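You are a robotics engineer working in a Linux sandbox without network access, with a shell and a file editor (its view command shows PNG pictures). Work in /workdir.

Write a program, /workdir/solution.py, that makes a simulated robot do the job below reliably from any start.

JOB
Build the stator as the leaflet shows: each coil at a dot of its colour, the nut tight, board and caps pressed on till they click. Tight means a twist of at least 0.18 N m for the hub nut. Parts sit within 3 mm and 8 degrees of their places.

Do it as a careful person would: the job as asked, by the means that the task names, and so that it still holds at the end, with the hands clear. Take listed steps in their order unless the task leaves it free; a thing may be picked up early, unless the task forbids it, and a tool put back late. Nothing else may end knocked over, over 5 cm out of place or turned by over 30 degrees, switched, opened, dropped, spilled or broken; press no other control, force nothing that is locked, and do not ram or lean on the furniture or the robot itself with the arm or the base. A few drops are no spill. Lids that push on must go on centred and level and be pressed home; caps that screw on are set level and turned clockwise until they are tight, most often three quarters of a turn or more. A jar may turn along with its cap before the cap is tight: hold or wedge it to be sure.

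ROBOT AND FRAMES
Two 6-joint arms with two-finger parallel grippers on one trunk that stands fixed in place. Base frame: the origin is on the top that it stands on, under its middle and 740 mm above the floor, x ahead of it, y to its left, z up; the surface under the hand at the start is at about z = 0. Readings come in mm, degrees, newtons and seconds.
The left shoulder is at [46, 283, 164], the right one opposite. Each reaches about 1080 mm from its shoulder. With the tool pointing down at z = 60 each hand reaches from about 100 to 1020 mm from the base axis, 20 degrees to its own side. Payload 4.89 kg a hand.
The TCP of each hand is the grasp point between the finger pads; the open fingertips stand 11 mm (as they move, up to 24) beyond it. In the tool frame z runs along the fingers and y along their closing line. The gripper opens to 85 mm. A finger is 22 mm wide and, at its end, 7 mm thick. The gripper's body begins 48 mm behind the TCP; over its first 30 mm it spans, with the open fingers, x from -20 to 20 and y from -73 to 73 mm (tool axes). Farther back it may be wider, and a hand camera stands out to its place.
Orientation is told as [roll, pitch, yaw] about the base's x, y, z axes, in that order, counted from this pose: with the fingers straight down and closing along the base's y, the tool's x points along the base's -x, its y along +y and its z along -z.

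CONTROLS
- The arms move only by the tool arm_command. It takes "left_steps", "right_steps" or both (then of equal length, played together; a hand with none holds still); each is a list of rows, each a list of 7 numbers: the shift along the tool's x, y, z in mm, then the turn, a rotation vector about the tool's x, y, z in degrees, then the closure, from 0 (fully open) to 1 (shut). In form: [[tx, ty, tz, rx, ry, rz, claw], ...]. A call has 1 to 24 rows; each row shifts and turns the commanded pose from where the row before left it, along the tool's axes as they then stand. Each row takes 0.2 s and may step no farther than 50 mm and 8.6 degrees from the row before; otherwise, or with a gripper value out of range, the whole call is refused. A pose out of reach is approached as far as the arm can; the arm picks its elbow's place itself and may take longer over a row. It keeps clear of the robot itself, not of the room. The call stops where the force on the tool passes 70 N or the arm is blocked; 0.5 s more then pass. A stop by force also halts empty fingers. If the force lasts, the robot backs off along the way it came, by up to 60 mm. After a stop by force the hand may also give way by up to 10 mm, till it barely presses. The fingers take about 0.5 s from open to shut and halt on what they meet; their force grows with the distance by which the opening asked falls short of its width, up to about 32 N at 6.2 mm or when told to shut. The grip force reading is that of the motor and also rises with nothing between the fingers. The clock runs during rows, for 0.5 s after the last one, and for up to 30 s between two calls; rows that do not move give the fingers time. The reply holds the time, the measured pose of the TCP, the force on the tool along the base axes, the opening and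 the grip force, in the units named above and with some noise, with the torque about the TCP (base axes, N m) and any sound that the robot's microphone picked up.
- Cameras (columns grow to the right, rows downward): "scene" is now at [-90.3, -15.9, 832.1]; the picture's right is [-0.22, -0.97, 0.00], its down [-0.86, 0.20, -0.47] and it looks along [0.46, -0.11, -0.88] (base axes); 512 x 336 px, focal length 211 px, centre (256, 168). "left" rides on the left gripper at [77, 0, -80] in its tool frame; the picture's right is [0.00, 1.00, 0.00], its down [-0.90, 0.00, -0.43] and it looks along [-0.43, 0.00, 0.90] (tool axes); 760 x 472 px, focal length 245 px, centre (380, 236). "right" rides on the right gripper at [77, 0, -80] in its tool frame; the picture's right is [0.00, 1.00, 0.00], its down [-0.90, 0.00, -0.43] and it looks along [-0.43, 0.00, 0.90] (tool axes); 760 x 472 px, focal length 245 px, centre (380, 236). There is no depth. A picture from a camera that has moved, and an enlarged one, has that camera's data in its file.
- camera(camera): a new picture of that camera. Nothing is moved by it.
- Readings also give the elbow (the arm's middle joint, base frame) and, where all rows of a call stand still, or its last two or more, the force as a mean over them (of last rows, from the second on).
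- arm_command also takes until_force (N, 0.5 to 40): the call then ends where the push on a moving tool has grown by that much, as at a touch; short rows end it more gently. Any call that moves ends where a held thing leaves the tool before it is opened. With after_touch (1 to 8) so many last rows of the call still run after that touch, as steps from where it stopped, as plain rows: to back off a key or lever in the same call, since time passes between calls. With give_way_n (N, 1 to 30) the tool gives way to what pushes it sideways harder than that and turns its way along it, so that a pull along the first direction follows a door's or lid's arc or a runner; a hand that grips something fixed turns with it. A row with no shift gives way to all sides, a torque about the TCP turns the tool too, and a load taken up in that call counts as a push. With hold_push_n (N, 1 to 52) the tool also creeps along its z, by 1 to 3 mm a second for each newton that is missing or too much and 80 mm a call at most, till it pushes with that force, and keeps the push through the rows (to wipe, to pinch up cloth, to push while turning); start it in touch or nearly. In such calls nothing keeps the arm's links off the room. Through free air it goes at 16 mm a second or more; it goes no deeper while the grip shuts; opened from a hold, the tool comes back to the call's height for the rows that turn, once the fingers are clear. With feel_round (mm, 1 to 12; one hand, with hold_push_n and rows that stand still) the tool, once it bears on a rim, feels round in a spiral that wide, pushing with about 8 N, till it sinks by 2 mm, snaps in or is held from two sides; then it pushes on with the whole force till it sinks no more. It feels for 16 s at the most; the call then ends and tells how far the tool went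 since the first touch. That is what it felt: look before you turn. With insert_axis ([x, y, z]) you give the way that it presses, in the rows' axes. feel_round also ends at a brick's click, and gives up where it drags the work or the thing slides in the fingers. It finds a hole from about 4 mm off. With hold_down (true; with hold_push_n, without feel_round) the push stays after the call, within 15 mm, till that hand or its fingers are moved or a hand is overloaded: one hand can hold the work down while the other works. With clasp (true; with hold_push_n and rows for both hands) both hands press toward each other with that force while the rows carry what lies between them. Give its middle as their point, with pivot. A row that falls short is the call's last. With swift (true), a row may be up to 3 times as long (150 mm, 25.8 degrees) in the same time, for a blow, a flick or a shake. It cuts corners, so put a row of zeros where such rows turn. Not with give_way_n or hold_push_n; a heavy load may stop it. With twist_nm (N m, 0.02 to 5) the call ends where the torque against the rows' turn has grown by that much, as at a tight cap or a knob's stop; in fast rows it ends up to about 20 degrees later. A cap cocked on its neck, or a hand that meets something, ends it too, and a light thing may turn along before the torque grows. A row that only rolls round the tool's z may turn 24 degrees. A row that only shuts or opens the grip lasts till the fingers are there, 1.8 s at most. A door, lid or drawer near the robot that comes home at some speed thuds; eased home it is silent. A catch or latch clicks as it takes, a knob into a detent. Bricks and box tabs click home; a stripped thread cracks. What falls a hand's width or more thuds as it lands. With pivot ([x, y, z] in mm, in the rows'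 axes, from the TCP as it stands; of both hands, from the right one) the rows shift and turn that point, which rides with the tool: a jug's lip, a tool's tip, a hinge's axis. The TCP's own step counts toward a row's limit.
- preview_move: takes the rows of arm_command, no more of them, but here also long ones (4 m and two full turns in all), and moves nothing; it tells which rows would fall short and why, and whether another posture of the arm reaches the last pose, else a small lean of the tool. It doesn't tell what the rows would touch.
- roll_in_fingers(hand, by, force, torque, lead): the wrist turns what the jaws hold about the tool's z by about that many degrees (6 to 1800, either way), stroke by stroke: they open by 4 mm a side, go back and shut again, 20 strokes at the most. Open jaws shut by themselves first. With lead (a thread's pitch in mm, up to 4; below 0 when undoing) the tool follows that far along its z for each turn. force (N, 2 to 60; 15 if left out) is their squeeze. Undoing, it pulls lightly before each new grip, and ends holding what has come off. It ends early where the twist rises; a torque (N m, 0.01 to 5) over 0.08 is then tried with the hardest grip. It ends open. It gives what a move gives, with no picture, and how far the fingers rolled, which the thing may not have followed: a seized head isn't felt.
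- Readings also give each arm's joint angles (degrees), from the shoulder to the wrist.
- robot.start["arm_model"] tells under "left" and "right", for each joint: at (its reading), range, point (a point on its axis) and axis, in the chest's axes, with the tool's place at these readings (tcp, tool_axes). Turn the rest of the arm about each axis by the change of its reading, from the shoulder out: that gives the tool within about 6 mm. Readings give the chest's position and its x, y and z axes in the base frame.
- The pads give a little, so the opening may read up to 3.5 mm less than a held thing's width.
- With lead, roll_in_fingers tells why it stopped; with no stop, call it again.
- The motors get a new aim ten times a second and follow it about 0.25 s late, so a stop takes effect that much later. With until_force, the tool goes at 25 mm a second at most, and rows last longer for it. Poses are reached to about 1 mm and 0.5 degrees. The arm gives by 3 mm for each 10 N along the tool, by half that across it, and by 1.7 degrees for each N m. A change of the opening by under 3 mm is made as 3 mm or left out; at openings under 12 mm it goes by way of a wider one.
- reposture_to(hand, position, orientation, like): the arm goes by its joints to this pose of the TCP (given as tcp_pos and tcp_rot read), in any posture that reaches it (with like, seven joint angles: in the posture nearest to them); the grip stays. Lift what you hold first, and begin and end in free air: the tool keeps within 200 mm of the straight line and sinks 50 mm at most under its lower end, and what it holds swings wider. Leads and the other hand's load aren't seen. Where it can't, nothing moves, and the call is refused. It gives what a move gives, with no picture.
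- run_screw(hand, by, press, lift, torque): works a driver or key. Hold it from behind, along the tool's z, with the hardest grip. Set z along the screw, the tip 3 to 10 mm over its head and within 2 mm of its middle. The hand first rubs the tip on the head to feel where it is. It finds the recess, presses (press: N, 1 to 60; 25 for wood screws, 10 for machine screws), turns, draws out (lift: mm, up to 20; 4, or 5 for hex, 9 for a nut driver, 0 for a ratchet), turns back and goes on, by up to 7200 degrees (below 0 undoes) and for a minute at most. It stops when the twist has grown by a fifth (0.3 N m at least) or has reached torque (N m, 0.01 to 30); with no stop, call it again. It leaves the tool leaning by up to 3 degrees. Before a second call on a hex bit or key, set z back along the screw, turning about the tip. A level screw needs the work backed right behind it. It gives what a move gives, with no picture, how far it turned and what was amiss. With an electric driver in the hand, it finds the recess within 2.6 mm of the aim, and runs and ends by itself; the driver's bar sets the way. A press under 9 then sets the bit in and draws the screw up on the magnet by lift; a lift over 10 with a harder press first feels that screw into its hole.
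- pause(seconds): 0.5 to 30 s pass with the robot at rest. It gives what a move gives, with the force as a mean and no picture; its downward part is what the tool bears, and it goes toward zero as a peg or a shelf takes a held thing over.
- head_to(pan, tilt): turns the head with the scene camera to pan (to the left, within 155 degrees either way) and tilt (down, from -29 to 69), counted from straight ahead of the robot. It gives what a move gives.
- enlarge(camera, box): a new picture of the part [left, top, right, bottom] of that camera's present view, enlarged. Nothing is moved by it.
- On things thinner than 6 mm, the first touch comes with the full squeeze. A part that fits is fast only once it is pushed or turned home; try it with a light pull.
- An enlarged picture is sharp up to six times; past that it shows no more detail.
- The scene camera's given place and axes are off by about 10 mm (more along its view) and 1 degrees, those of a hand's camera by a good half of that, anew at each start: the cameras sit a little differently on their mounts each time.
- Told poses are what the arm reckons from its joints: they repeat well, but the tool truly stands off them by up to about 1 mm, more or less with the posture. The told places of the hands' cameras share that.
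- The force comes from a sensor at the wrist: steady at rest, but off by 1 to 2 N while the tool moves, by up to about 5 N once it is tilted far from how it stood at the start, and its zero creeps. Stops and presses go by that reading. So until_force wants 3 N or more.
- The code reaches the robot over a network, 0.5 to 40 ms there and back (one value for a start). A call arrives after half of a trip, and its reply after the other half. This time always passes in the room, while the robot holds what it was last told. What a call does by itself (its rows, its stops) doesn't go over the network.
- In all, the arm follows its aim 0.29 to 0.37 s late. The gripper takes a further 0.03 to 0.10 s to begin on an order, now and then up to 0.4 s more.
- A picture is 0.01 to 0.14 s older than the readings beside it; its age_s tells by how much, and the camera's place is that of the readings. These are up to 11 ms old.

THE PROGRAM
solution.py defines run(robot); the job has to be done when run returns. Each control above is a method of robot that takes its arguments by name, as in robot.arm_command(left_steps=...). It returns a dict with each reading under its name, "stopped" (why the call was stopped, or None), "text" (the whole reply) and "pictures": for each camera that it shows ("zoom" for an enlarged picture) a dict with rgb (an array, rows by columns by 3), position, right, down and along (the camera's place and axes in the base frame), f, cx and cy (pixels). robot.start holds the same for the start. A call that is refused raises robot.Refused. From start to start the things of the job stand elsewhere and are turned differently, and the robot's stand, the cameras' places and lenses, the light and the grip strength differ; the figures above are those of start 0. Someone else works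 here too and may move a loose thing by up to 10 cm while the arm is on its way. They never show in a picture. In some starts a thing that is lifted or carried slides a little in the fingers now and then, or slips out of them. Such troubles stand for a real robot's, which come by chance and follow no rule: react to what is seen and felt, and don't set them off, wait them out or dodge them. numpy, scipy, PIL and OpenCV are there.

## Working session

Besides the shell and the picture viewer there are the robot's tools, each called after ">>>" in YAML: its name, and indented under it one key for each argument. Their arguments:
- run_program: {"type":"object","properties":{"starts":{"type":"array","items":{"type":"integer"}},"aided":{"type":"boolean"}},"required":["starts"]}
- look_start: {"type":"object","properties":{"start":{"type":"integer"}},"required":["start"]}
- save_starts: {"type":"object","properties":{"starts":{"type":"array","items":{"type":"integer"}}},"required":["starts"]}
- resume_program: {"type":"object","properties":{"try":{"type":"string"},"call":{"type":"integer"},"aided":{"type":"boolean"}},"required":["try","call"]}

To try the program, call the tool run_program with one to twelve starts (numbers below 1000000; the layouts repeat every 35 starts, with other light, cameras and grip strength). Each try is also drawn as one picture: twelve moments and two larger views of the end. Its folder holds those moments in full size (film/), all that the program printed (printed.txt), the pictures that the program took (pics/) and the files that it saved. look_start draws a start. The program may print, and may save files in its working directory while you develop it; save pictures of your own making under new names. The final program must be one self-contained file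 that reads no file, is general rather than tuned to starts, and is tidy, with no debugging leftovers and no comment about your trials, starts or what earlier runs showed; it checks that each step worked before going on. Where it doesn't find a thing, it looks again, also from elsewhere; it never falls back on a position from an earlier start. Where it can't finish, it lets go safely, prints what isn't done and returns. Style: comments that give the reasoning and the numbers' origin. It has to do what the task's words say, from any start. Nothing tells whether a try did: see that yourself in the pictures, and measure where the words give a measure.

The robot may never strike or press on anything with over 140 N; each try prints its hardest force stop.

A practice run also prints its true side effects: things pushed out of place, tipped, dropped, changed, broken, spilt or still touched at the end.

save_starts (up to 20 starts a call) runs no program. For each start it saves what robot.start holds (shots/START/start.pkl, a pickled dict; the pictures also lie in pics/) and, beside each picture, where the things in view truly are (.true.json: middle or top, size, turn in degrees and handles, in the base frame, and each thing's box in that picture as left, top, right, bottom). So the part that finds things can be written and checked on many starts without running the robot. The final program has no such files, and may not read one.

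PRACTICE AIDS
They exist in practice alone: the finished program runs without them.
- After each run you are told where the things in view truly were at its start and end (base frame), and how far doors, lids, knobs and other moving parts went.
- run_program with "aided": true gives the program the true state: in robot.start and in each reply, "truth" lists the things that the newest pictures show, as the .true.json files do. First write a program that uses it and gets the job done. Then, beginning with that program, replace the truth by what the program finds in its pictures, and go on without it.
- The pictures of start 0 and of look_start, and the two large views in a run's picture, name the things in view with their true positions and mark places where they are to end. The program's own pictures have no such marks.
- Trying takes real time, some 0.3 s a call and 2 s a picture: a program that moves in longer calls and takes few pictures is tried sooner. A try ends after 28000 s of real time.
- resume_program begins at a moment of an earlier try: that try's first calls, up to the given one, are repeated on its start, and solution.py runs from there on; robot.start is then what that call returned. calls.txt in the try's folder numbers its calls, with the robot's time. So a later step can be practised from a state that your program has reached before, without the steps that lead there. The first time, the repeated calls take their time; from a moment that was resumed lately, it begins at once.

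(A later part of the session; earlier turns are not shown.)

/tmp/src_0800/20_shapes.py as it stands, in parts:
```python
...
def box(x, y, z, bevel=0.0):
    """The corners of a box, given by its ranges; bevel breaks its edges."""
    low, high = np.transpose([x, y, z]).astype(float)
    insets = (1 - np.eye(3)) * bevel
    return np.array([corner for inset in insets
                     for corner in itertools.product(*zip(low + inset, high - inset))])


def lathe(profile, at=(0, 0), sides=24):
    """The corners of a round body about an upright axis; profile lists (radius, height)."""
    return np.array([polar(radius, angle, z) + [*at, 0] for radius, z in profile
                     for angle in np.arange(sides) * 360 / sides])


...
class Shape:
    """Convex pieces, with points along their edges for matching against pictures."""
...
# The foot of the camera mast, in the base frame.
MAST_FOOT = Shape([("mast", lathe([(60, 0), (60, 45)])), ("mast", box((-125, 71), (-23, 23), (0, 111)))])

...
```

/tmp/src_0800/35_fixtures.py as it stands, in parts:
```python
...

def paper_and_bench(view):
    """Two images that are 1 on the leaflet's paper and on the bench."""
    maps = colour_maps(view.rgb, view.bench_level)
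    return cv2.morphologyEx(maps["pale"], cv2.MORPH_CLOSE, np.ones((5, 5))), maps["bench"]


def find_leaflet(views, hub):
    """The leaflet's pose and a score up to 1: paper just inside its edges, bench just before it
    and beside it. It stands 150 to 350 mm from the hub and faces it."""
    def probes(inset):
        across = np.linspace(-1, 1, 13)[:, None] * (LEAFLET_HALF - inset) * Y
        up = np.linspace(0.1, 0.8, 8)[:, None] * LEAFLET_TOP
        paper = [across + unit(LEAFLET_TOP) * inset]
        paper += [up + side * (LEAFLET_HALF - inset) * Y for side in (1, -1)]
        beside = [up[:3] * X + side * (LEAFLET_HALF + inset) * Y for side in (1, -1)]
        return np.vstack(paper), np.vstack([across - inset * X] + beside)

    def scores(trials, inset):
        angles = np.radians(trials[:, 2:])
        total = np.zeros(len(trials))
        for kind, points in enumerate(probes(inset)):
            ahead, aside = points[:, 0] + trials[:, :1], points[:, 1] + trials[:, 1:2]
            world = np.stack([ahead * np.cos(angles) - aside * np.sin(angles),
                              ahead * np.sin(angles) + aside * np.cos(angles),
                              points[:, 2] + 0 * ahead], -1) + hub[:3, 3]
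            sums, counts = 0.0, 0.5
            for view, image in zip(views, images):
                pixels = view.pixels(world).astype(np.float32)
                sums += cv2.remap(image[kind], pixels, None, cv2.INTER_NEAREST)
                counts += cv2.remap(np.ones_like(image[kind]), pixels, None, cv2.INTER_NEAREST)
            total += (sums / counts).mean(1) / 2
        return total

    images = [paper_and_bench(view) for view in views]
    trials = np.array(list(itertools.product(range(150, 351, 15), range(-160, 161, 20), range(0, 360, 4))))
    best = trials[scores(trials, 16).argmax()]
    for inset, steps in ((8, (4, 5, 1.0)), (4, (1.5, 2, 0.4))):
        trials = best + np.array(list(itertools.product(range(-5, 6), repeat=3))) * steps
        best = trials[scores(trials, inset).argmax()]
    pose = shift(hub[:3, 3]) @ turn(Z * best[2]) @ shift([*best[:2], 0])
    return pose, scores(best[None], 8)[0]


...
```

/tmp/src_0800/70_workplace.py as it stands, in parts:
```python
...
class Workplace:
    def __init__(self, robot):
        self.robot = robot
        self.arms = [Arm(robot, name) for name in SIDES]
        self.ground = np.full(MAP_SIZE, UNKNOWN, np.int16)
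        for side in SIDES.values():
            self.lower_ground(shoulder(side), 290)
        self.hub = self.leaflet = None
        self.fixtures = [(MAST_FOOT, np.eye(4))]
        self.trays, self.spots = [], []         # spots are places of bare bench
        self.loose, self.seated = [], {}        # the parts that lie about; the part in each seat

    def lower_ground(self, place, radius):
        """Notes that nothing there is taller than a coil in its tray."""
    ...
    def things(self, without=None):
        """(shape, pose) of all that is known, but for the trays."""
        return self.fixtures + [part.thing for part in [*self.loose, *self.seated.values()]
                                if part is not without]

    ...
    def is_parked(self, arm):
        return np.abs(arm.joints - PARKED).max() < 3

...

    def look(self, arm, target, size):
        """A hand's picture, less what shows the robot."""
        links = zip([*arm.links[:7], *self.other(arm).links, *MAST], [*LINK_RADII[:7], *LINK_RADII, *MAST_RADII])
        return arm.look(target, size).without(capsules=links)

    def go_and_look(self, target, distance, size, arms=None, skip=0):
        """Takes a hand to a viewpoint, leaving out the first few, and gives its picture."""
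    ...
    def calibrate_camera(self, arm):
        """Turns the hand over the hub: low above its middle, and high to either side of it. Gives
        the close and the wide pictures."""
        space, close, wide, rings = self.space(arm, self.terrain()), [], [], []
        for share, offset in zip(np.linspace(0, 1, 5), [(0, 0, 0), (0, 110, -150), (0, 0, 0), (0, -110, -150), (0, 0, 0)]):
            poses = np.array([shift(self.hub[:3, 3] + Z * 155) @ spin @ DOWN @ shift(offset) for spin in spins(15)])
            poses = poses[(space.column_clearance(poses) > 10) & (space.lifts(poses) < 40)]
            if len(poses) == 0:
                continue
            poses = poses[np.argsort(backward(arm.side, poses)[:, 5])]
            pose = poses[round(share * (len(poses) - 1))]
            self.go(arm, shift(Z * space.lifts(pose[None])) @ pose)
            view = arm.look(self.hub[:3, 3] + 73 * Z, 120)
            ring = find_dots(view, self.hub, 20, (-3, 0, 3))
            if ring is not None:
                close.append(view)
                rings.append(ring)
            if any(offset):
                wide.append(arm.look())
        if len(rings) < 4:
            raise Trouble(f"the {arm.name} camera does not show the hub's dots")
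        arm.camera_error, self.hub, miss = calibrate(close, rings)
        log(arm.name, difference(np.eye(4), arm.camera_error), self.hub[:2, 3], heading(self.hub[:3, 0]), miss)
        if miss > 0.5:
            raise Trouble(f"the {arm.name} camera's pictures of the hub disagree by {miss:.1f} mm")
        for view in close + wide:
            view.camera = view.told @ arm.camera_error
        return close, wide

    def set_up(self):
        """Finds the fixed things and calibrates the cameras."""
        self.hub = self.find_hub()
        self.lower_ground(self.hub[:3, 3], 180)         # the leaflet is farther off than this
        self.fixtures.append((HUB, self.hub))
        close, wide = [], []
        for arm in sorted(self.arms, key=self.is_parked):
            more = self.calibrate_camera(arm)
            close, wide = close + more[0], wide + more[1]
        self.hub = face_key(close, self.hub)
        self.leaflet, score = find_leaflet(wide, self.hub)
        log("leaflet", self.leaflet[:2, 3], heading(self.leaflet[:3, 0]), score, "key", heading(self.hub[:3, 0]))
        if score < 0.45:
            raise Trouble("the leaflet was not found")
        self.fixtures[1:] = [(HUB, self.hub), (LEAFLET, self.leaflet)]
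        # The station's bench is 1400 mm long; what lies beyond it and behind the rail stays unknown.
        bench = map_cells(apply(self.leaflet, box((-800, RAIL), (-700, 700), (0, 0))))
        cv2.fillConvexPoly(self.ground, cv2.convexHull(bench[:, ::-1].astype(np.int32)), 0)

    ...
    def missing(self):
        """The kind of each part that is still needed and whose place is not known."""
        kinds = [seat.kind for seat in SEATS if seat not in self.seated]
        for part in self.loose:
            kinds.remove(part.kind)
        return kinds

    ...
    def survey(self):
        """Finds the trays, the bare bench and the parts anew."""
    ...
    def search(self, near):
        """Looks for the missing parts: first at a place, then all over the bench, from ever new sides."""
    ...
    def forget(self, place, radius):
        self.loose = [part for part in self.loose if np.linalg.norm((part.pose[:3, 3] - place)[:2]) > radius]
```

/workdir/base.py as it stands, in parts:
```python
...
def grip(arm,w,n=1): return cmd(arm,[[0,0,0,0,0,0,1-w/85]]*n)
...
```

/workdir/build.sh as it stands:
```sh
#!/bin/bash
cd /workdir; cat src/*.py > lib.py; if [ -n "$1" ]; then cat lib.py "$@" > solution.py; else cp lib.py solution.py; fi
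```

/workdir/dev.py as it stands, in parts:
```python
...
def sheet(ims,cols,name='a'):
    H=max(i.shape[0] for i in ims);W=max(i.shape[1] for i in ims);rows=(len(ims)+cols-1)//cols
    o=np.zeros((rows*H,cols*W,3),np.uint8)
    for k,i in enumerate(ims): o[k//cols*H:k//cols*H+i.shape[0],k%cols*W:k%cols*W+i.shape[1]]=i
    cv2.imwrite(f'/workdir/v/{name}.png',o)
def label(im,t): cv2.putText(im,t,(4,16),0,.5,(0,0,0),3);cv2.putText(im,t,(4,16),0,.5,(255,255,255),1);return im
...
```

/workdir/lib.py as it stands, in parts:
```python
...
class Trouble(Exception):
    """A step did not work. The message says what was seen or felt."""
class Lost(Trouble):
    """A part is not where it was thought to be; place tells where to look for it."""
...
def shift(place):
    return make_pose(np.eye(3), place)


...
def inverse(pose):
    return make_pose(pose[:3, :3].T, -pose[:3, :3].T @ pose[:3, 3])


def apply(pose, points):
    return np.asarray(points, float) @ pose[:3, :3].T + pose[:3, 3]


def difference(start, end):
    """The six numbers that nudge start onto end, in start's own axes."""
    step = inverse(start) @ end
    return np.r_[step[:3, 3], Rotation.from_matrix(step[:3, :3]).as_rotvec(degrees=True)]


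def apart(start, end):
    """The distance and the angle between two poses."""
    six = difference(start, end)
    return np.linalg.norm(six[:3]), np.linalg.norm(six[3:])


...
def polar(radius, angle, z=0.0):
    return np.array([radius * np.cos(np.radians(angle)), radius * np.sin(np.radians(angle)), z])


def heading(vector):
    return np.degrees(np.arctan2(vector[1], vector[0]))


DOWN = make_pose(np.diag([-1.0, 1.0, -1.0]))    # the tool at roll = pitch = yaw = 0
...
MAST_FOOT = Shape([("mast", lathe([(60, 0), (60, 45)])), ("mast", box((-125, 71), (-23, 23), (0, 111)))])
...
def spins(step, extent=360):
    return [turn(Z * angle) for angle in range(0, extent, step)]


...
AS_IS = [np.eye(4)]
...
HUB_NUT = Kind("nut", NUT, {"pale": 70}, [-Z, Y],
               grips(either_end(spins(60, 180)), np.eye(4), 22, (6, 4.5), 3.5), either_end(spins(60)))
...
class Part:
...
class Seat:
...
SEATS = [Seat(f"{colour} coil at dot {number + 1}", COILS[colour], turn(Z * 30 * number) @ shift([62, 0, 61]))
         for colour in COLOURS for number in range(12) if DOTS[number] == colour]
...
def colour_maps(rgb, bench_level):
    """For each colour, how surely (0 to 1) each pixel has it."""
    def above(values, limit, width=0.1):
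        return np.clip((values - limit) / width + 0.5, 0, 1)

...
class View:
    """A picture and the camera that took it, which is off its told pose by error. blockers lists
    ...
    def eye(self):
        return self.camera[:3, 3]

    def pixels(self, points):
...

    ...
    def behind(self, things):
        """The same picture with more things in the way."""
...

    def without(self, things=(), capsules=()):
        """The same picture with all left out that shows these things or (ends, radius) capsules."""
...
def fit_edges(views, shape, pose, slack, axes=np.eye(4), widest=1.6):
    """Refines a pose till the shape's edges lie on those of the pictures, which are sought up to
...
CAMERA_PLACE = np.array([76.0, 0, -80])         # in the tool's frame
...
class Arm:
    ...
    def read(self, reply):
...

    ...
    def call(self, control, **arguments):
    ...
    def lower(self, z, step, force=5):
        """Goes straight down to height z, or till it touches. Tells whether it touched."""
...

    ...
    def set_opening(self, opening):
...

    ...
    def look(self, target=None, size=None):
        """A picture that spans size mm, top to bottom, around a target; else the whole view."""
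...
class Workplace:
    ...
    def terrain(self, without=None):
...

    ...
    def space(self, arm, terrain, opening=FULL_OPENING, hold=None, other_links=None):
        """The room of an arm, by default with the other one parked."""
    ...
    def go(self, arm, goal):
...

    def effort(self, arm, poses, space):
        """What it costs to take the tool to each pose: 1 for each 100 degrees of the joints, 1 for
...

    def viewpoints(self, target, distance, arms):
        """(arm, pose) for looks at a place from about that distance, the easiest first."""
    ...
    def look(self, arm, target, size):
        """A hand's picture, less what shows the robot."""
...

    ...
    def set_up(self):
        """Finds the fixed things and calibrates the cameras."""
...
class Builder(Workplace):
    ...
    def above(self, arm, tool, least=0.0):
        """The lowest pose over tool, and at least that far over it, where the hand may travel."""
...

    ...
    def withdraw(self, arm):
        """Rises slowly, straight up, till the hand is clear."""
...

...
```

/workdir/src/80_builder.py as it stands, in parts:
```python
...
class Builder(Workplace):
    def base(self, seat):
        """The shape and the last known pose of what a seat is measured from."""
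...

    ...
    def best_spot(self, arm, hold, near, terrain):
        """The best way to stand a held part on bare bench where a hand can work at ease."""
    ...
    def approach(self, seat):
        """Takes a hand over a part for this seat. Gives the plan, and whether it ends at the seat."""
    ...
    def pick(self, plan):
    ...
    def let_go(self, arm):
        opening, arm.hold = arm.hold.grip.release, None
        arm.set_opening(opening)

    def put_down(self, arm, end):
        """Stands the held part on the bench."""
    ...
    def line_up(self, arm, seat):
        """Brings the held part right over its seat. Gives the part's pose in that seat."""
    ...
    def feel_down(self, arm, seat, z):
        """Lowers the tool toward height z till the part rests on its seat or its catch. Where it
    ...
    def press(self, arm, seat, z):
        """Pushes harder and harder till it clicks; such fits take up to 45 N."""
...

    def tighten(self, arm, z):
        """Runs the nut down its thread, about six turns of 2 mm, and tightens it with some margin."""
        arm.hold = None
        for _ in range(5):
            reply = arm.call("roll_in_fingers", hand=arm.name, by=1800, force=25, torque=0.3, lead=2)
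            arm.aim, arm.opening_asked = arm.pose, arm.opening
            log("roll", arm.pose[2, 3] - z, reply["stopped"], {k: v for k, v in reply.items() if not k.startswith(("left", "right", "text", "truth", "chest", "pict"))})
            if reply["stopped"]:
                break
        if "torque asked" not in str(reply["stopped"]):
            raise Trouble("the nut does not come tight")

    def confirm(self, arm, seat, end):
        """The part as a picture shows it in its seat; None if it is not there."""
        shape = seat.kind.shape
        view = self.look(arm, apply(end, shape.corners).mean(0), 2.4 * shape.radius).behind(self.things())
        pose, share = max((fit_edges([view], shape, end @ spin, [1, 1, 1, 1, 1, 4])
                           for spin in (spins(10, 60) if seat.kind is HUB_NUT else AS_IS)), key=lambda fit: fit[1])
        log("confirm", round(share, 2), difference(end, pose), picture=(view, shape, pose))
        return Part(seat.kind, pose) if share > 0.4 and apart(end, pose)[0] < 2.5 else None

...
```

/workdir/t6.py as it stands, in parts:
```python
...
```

```bash
cd /workdir; cat > x_mast.py <<'E'


import pickle
def log(*a,**k): print(*a)
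def run(robot):
    np.set_printoptions(suppress=True,precision=2,linewidth=200)
    b=Builder(robot);b.set_up();out=[]
    arm=min(b.arms,key=b.is_parked)
    t=np.array([55.,0,100])
    vps=b.viewpoints(t,170,[arm]);used=[]
    for a,pose in vps:
        e=apply(pose,CAMERA_PLACE)
        if all(np.linalg.norm(e-u)>60 for u in used) and len(used)<4:
            try: b.go(a,pose)
            except Trouble as x: print(x);continue
            used.append(e);v=a.look(t,130);v.blockers=[];out.append(dict(rgb=v.rgb,camera=v.camera,focal=v.focal,centre=v.centre))
    pickle.dump(out,open('mast.pkl','wb'))
    arm.opening_asked=0
    for x,y in ((64,0),):
        poses=np.array([shift([x,y,150])@s@DOWN for s in spins(15)])
        c=b.effort(arm,poses,b.space(arm,b.terrain(),0));print(c)
        b.go(arm,b.above(arm,poses[c.argmin()]))
        print(arm.lower(115,2,3),arm.pose[:3,3],arm.force,'tip',arm.pose[2,3]-24.4)
        arm.look()
        b.withdraw(arm)
E
./build.sh x_mast.py
```

```text
(no output)
```

>>> run_program:
  starts: [1]
  aided: true

```text
start 1: the program ran to its end; ended at 134 s after 51 calls; force stops 0; side effects: none; picture: runs/023_start1/film.png
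truly, at the start (base frame, mm): yellow coil segment middle [316.0, -373.0, 28.0], turned 11.0 degrees; yellow coil segment middle [215.0, 147.0, 28.0], turned -14.0 degrees; green coil segment middle [227.0, -324.0, 28.0], turned 14.0 degrees; green coil segment middle [305.0, 194.0, 28.0], turned -18.0 degrees; blue coil segment middle [282.0, -238.0, 28.0], turned 17.0 degrees; blue coil segment middle [252.0, 282.0, 28.0], turned -15.0 degrees; yellow coil segment middle [210.0, -256.0, 28.0], turned 13.0 degrees; yellow coil segment middle [324.0, 262.0, 28.0], turned -19.0 degrees; green coil segment middle [244.0, -392.0, 28.0], turned 16.0 degrees; green coil segment middle [286.0, 127.0, 28.0], turned -16.0 degrees; blue coil segment middle [299.0, -306.0, 28.0], turned 12.0 degrees; blue coil segment middle [234.0, 214.0, 28.0], turned -13.0 degrees; terminal plate middle [47.0, -255.0, 7.0], turned 17.0 degrees; brass spacer middle [-91.0, 210.0, 6.0], turned 157.0 degrees; hall board middle [-53.0, -377.0, 7.0], turned 53.0 degrees; hub nut middle [41.0, 289.0, 6.0], turned -12.0 degrees
truly, at the end (base frame, mm): yellow coil segment middle [316.0, -373.0, 28.0], turned 11.0 degrees; yellow coil segment middle [215.0, 147.0, 28.0], turned -14.0 degrees; green coil segment middle [227.0, -324.0, 28.0], turned 14.0 degrees; green coil segment middle [305.0, 194.0, 28.0], turned -18.0 degrees; blue coil segment middle [282.0, -238.0, 28.0], turned 17.0 degrees; blue coil segment middle [252.0, 282.0, 28.0], turned -15.0 degrees; yellow coil segment middle [210.0, -256.0, 28.0], turned 13.0 degrees; yellow coil segment middle [324.0, 262.0, 28.0], turned -19.0 degrees; green coil segment middle [244.0, -392.0, 28.0], turned 16.0 degrees; green coil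 segment middle [286.0, 127.0, 28.0], turned -16.0 degrees; blue coil segment middle [299.0, -306.0, 28.0], turned 12.0 degrees; blue coil segment middle [234.0, 214.0, 28.0], turned -13.0 degrees; terminal plate middle [47.0, -255.0, 7.0], turned 17.0 degrees; brass spacer middle [-91.0, 210.0, 6.0], turned 157.0 degrees; hall board middle [-53.0, -377.0, 7.0], turned 53.0 degrees; yellow terminal cap middle [34.0, 227.0, 7.0], turned -99.0 degrees
left [-0.79 -3.25 -2.85  0.21  0.06  0.64] [149.94 -59.96] -179.92199461817805 0.07833873745405849
right [  1.45  -0.01 -15.67  -0.11  -0.3    0.35] [149.75 -59.69] -179.9537381901165 0.04521425756919927
leaflet [ 328.77 -162.67] -69.99999999999999 0.5558136850595474 key 0.04626180988348896
[ inf  inf 1.48 1.09 2.28  inf  inf  inf 2.46 1.36 1.1  1.65 1.93 1.74 1.28 1.63 2.82  inf  inf  inf 1.92 0.82 1.3   inf]
False [ 66.6   1.1 115. ] [-0.6 -0.7  1.5] tip 90.6
```

```bash
cd /workdir; ls runs/023_start1/pics | grep png | tr '\n' ' '; cat > t7.py <<'E'
from dev import *
L=pickle.load(open('runs/023_start1/mast.pkl','rb'));ims=[]
for d in L:
    v=View.__new__(View);v.__dict__.update(d);im=np.clip(v.rgb[:,:,::-1],0,255).astype(np.uint8).copy()
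    for p in v.pixels(MAST_FOOT.points): cv2.circle(im,tuple(p.round().astype(int)),1,(255,0,255),-1)
    ims.append(label(im,str(v.eye.round())))
fs=sorted(glob.glob('runs/023_start1/pics/*.png'));ims.append(cv2.imread(fs[-1]))
sheet(ims,2)
E
python t7.py
```

```text
000_left.png 000_right.png 000_scene.png 005_zoom.png 009_zoom.png 012_zoom.png 013_left.png 016_zoom.png 018_zoom.png 019_left.png 022_zoom.png 033_zoom.png 037_zoom.png 038_right.png 041_zoom.png 043_zoom.png 044_right.png 047_zoom.png 049_zoom.png 055_zoom.png 059_zoom.png 063_zoom.png 067_right.png 
```

View /workdir/v/a.png

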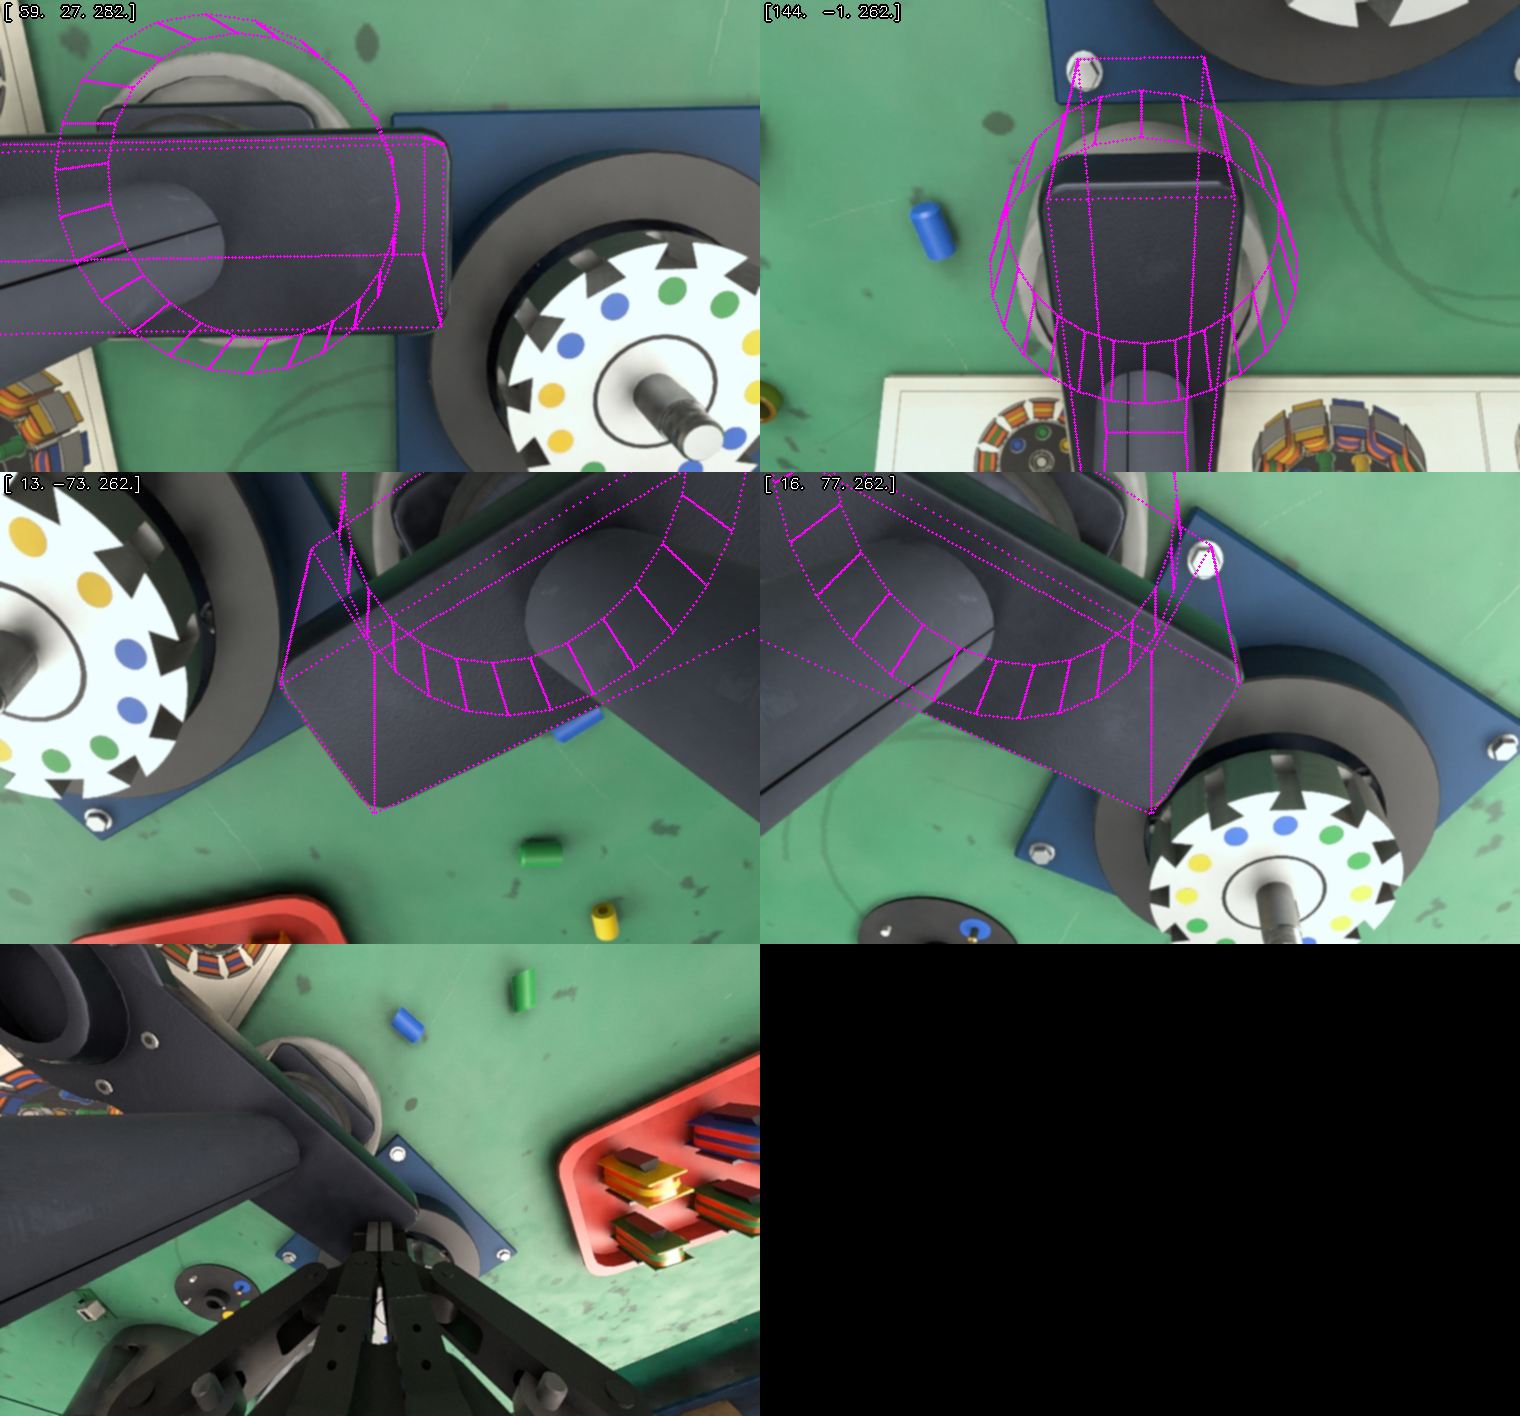

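```bash
cd /workdir; cat > t8.py <<'E'
from dev import *
ims=[cv2.imread(f'runs/023_start1/pics/{n}.png') for n in ('013_left','019_left','038_right','044_right')]
sheet(ims,2)
E
python t8.py; cat runs/023_start1/pics/013_left.json | head -c 600; for n in 10 14 18 32 34; do grep -h leaflet runs/016_start$n/printed.txt | cut -c1-200; done
```

```text
{"position": [275.2, -121.5, 398.9], "right": [0.5008, -0.8656, 0.0019], "down": [-0.7813, -0.451, 0.4315], "along": [-0.3726, -0.2176, -0.9021], "f": 244.9, "cx": 380.0, "cy": 236.0, "age_s": 0.089}leaflet [-79.14  90.98] -179.60000000000002 0.6051077544689178 key -0.13437454727000211
leaflet [569.03  50.45] -5.000000000000008 0.7111914753913879 key -179.75939890624716
leaflet [-66.73 -22.57] 178.8 0.606013685464859 key -0.30334717062205
leaflet [ 563.04 -160.6 ] -0.6000000000000277 0.7165918350219727 key 179.45815340935985
    views.append(self.go_and_look(apply(self.leaflet, [x, y, 0]), 440, 400, skip=skip)[1])
```

View /workdir/v/a.png

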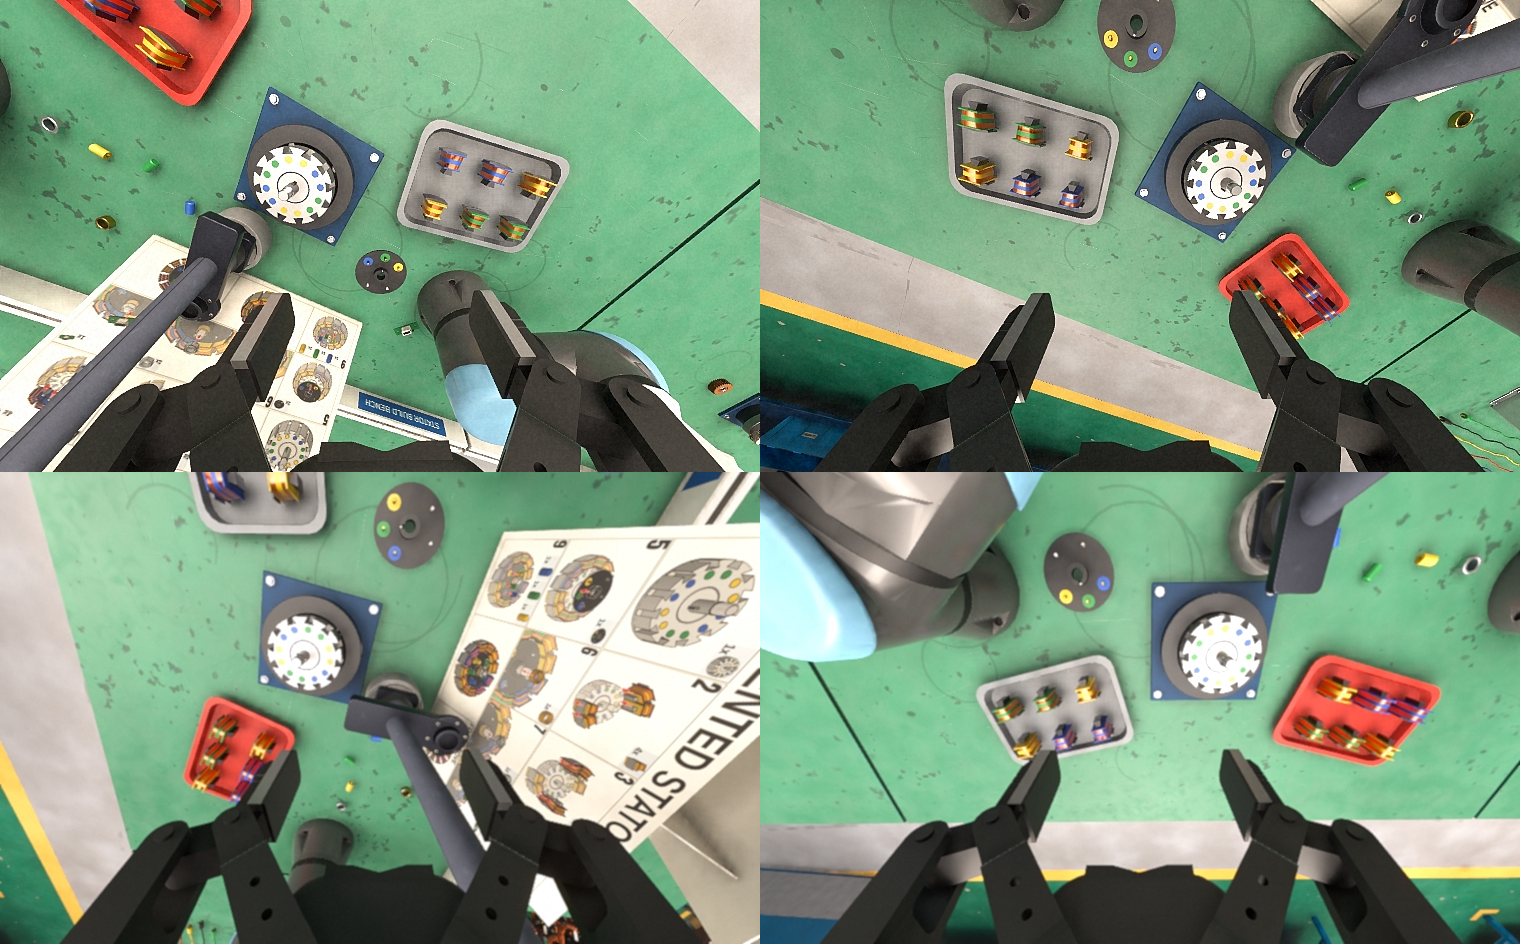

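```bash
cd /workdir; cat > ed.py <<'E'
def sub(f,a,b):
    f='/workdir/src/'+f;s=open(f).read();assert s.count(a)==1,(f,a,s.count(a));open(f,'w').write(s.replace(a,b))
def between(f,a,z,b):
    """replace from the start of a up to (not including) z"""
    f='/workdir/src/'+f;s=open(f).read();assert s.count(a)==1,(f,a,s.count(a));i=s.index(a);j=s.index(z,i) if z else len(s);open(f,'w').write(s[:i]+b+s[j:])
E
python - <<'E'
from ed import *
f='35_fixtures.py'
between(f,'def paper_and_bench','def find_leaflet','''def paper_and_bench(view):
    """Three images: 1 on the leaflet's paper, on the bench, and wherever the robot is not in the way."""
    maps = colour_maps(view.rgb, view.bench_level)
    rows, columns = np.indices(view.rgb.shape[:2])
    seen = view.without(view.blockers).unmasked[rows // 4, columns // 4].astype(np.float32)
    return seen * cv2.morphologyEx(maps["pale"], cv2.MORPH_CLOSE, np.ones((5, 5))), seen * maps["bench"], seen


''')
sub(f,'''    and beside it. It stands 150 to 350 mm from the hub and faces it."""''','''    and beside it. It stands 150 to 350 mm behind the hub, whose key points to the bench's front."""''')
sub(f,'''counts += cv2.remap(np.ones_like(image[kind]), pixels''','''counts += cv2.remap(image[2], pixels''')
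sub(f,'''range(0, 360, 4))))
''','''range(140, 221, 4))))
    trials = trials + [0, 0, heading(hub[:3, 0])]
''')
f='70_workplace.py'
sub(f,'''            if any(offset):
                wide.append(arm.look())
''','''            wide.append(self.look(arm))
''')
sub(f,'def look(self, arm, target, size):','def look(self, arm, target=None, size=None):')
sub(f,'''find_leaflet(wide, self.hub)''','''find_leaflet([view.without(self.fixtures) for view in wide], self.hub)''')
sub('20_shapes.py','''MAST_FOOT = Shape([("mast", lathe([(60, 0), (60, 45)])), ("mast", box((-125, 71), (-23, 23), (0, 111)))])''','''MAST_FOOT = Shape([("mast", lathe([(56, 0), (56, 45)])), ("mast", box((-125, 62), (-23, 23), (0, 113)))])''')
f='80_builder.py'
between(f,'    def confirm(self','def run(robot)','''    def see_seated(self, view, seat, ends):
        """The part that a picture shows in about one of these poses; None if it is not there."""
        shape, view = seat.kind.shape, view.behind(self.things())
        starts = itertools.product(ends, spins(10, 60) if seat.kind is HUB_NUT else AS_IS,
                                   [polar(0, 0)] + [polar(1.2, angle) for angle in (0, 120, 240)])
        fits = [(*fit_edges([view], shape, shift(aside) @ end @ spin, [1, 1, 1, 1, 1, 4]), end)
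                for end, spin, aside in starts]
        pose, share, end = max(fits, key=lambda fit: fit[1])
        log("confirm", round(share, 2), difference(end, pose), picture=(view, shape, pose))
        return Part(seat.kind, pose) if share > 0.45 and apart(end, pose)[0] < 3 else None

    def drive_home(self, arm, seat, end):
        """Takes the held part from right over its seat into it, lets go and checks by eye."""
        z, arm.heard = (end @ inverse(arm.hold.pose))[2, 3], ""
        self.feel_down(arm, seat, z)
        if seat.kind is HUB_NUT:
            self.tighten(arm, z)
        elif seat.catch:
            self.press(arm, seat, z)
        self.felt_home.add(seat)
        self.let_go(arm)
        self.withdraw(arm)
        shape = seat.kind.shape
        part = self.see_seated(self.look(arm, apply(end, shape.corners).mean(0), 2.4 * shape.radius), seat, [end])
        if part is None:
            raise Lost(f"the {seat.name} is not seen in its seat", end[:3, 3])
        self.seated[seat] = part

    def check_seat(self, seat):
        """A part that went missing near its seat may well be in it, or lie on its catch."""
        home = self.base(seat)[1] @ seat.place
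        rises = [0] if seat in self.felt_home else np.arange(0, seat.catch + 1, 2)
        for skip in (0, 5):
            view = self.go_and_look(home[:3, 3], 200, 2.4 * seat.kind.shape.radius + seat.catch, skip=skip)
            part = self.see_seated(view, seat, [shift(Z * rise) @ home for rise in rises])
            if part is None:
                continue
            if seat in self.felt_home or not seat.catch:
                self.seated[seat] = part
            else:
                self.loose.append(part)
            return
        self.felt_home.discard(seat)

    def back_off(self):
        """Takes the hands clear after a trouble; one that holds no known part opens first."""
        for arm in self.arms:
            if not self.is_parked(arm):
                if arm.hold is None and arm.opening_asked < arm.opening - 2:
                    arm.set_opening(arm.opening + 8)
                self.withdraw(arm)

    def put_aside(self, arm):
        cost, end = self.best_spot(arm, arm.hold, arm.pose[:3, 3], self.terrain())
        if not np.isfinite(cost):
            raise Trouble(f"there is no room to put the {arm.hold.kind.name} down")
        self.put_down(arm, end)

    def take(self, seat):
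        """Picks up a part for this seat. One that cannot go there yet is stood up elsewhere."""
        plan, final = self.approach(seat)
        self.pick(plan)
        home = self.base(seat)[1] @ seat.place
        if not final:
            self.put_down(plan.arm, plan.end)
        elif apart(home, plan.part.pose)[0] < seat.catch + 3:       # already on its stud or thread
            self.drive_home(plan.arm, seat, shift(Z * (home - plan.part.pose)[2, 3]) @ plan.part.pose)

    def fill(self, seat):
        """Gets a part into its seat. After a trouble it goes on from what it then finds; a part
        that twice will not go in is put down and taken anew."""
        near, tries, troubled = self.hub[:3, 3], 0, False
        for _ in range(24):
            try:
                if troubled:
                    troubled = False
                    self.back_off()
                arm = next((arm for arm in self.arms if arm.hold), None)
                if arm is None and seat.kind in self.missing() and np.hypot(*(near - self.hub[:3, 3])[:2]) < 120:
                    self.check_seat(seat)
                if seat in self.seated:
                    return
                if arm is None:
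                    if self.missing():
                        self.search(near)
                    if not any(part.kind is seat.kind for part in self.loose):
                        raise Trouble(f"the {seat.kind.name} was not found")
                    tries = 0
                    self.take(seat)
                elif tries < 2:
                    tries += 1
                    self.drive_home(arm, seat, self.line_up(arm, seat))
                else:
                    self.put_aside(arm)
            except Trouble as trouble:
                print(trouble)
                log("trouble", fatal=True)
                if "was not found" in str(trouble):
                    break
                troubled = True
                if isinstance(trouble, Lost):
                    near = trouble.place
                    self.forget(near, 120)
        if seat not in self.seated:
            raise Trouble(f"the {seat.name} could not be put in")

    def leave(self):
        """Puts down what is still held and takes both hands well away."""
        steps = [self.back_off] + [functools.partial(self.put_aside, arm) for arm in self.arms if arm.hold]
        for step in steps + [functools.partial(self.park, arm) for arm in self.arms]:
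            try:
                step()
            except Trouble as trouble:
                print(trouble)


''')
between(f,'def run(robot)',None,'''def run(robot):
    builder = Builder(robot)
    try:
        builder.set_up()
        builder.survey()
        for seat in SEATS:
            builder.fill(seat)
    except Trouble as trouble:
        print(f"Stopped: {trouble}")
    builder.leave()
    undone = [seat.name for seat in SEATS if seat not in builder.seated]
    print("Not done: " + ", ".join(undone) if undone else "The stator is built.")
''')
sub(f,'''        opening, arm.hold = arm.hold.grip.release, None
        arm.set_opening(opening)
''','''        opening, arm.hold = arm.hold.grip.release, None
        arm.set_opening(opening)
''')
between(f,'    def tighten(self','    def see_seated','''    def tighten(self, arm, z):
        """Runs the nut down its thread, about six turns of 2 mm, and tightens it with some margin."""
        for _ in range(5):
            reply = arm.call("roll_in_fingers", hand=arm.name, by=1800, force=25, torque=0.3, lead=2)
            arm.aim, arm.opening_asked = arm.pose, arm.opening
            log("roll", arm.pose[2, 3] - z, reply["stopped"], reply.get("fingers rolled"), arm.opening)
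            if reply["stopped"]:
                break
        if "torque asked" not in str(reply["stopped"]) or arm.pose[2, 3] > z + 4:
            arm.hold = None             # the rolling ends with the fingers open
            raise Lost("the nut has not come tight on the spacer", arm.pose[:3, 3])

''')
sub('70_workplace.py','''the part in each seat
''','''the part in each seat
        self.felt_home = set()                  # the seats whose part was felt or heard to go home
''')
E
./opts.sh - - 99 False; cat x_opts.py; python t6.py | grep inf
```

```text
KEEP=True;STOP_ON_TROUBLE=False;RESUME=None;UNTIL=99
-60 yellow coil at dot 2 [inf 4.9 5.7 6.3]
-60 blue coil at dot 6 [6.3 6.3 inf 7.2]
40 yellow coil at dot 8 [5.6 inf 7.  6.4]
40 blue coil at dot 12 [5.  5.1 6.  inf]
```

```bash
cd /workdir; df -h . | tail -1; du -sh runs
```

```text
/dev/vda        252G  2.3G   79G   3% /
718M	runs
```

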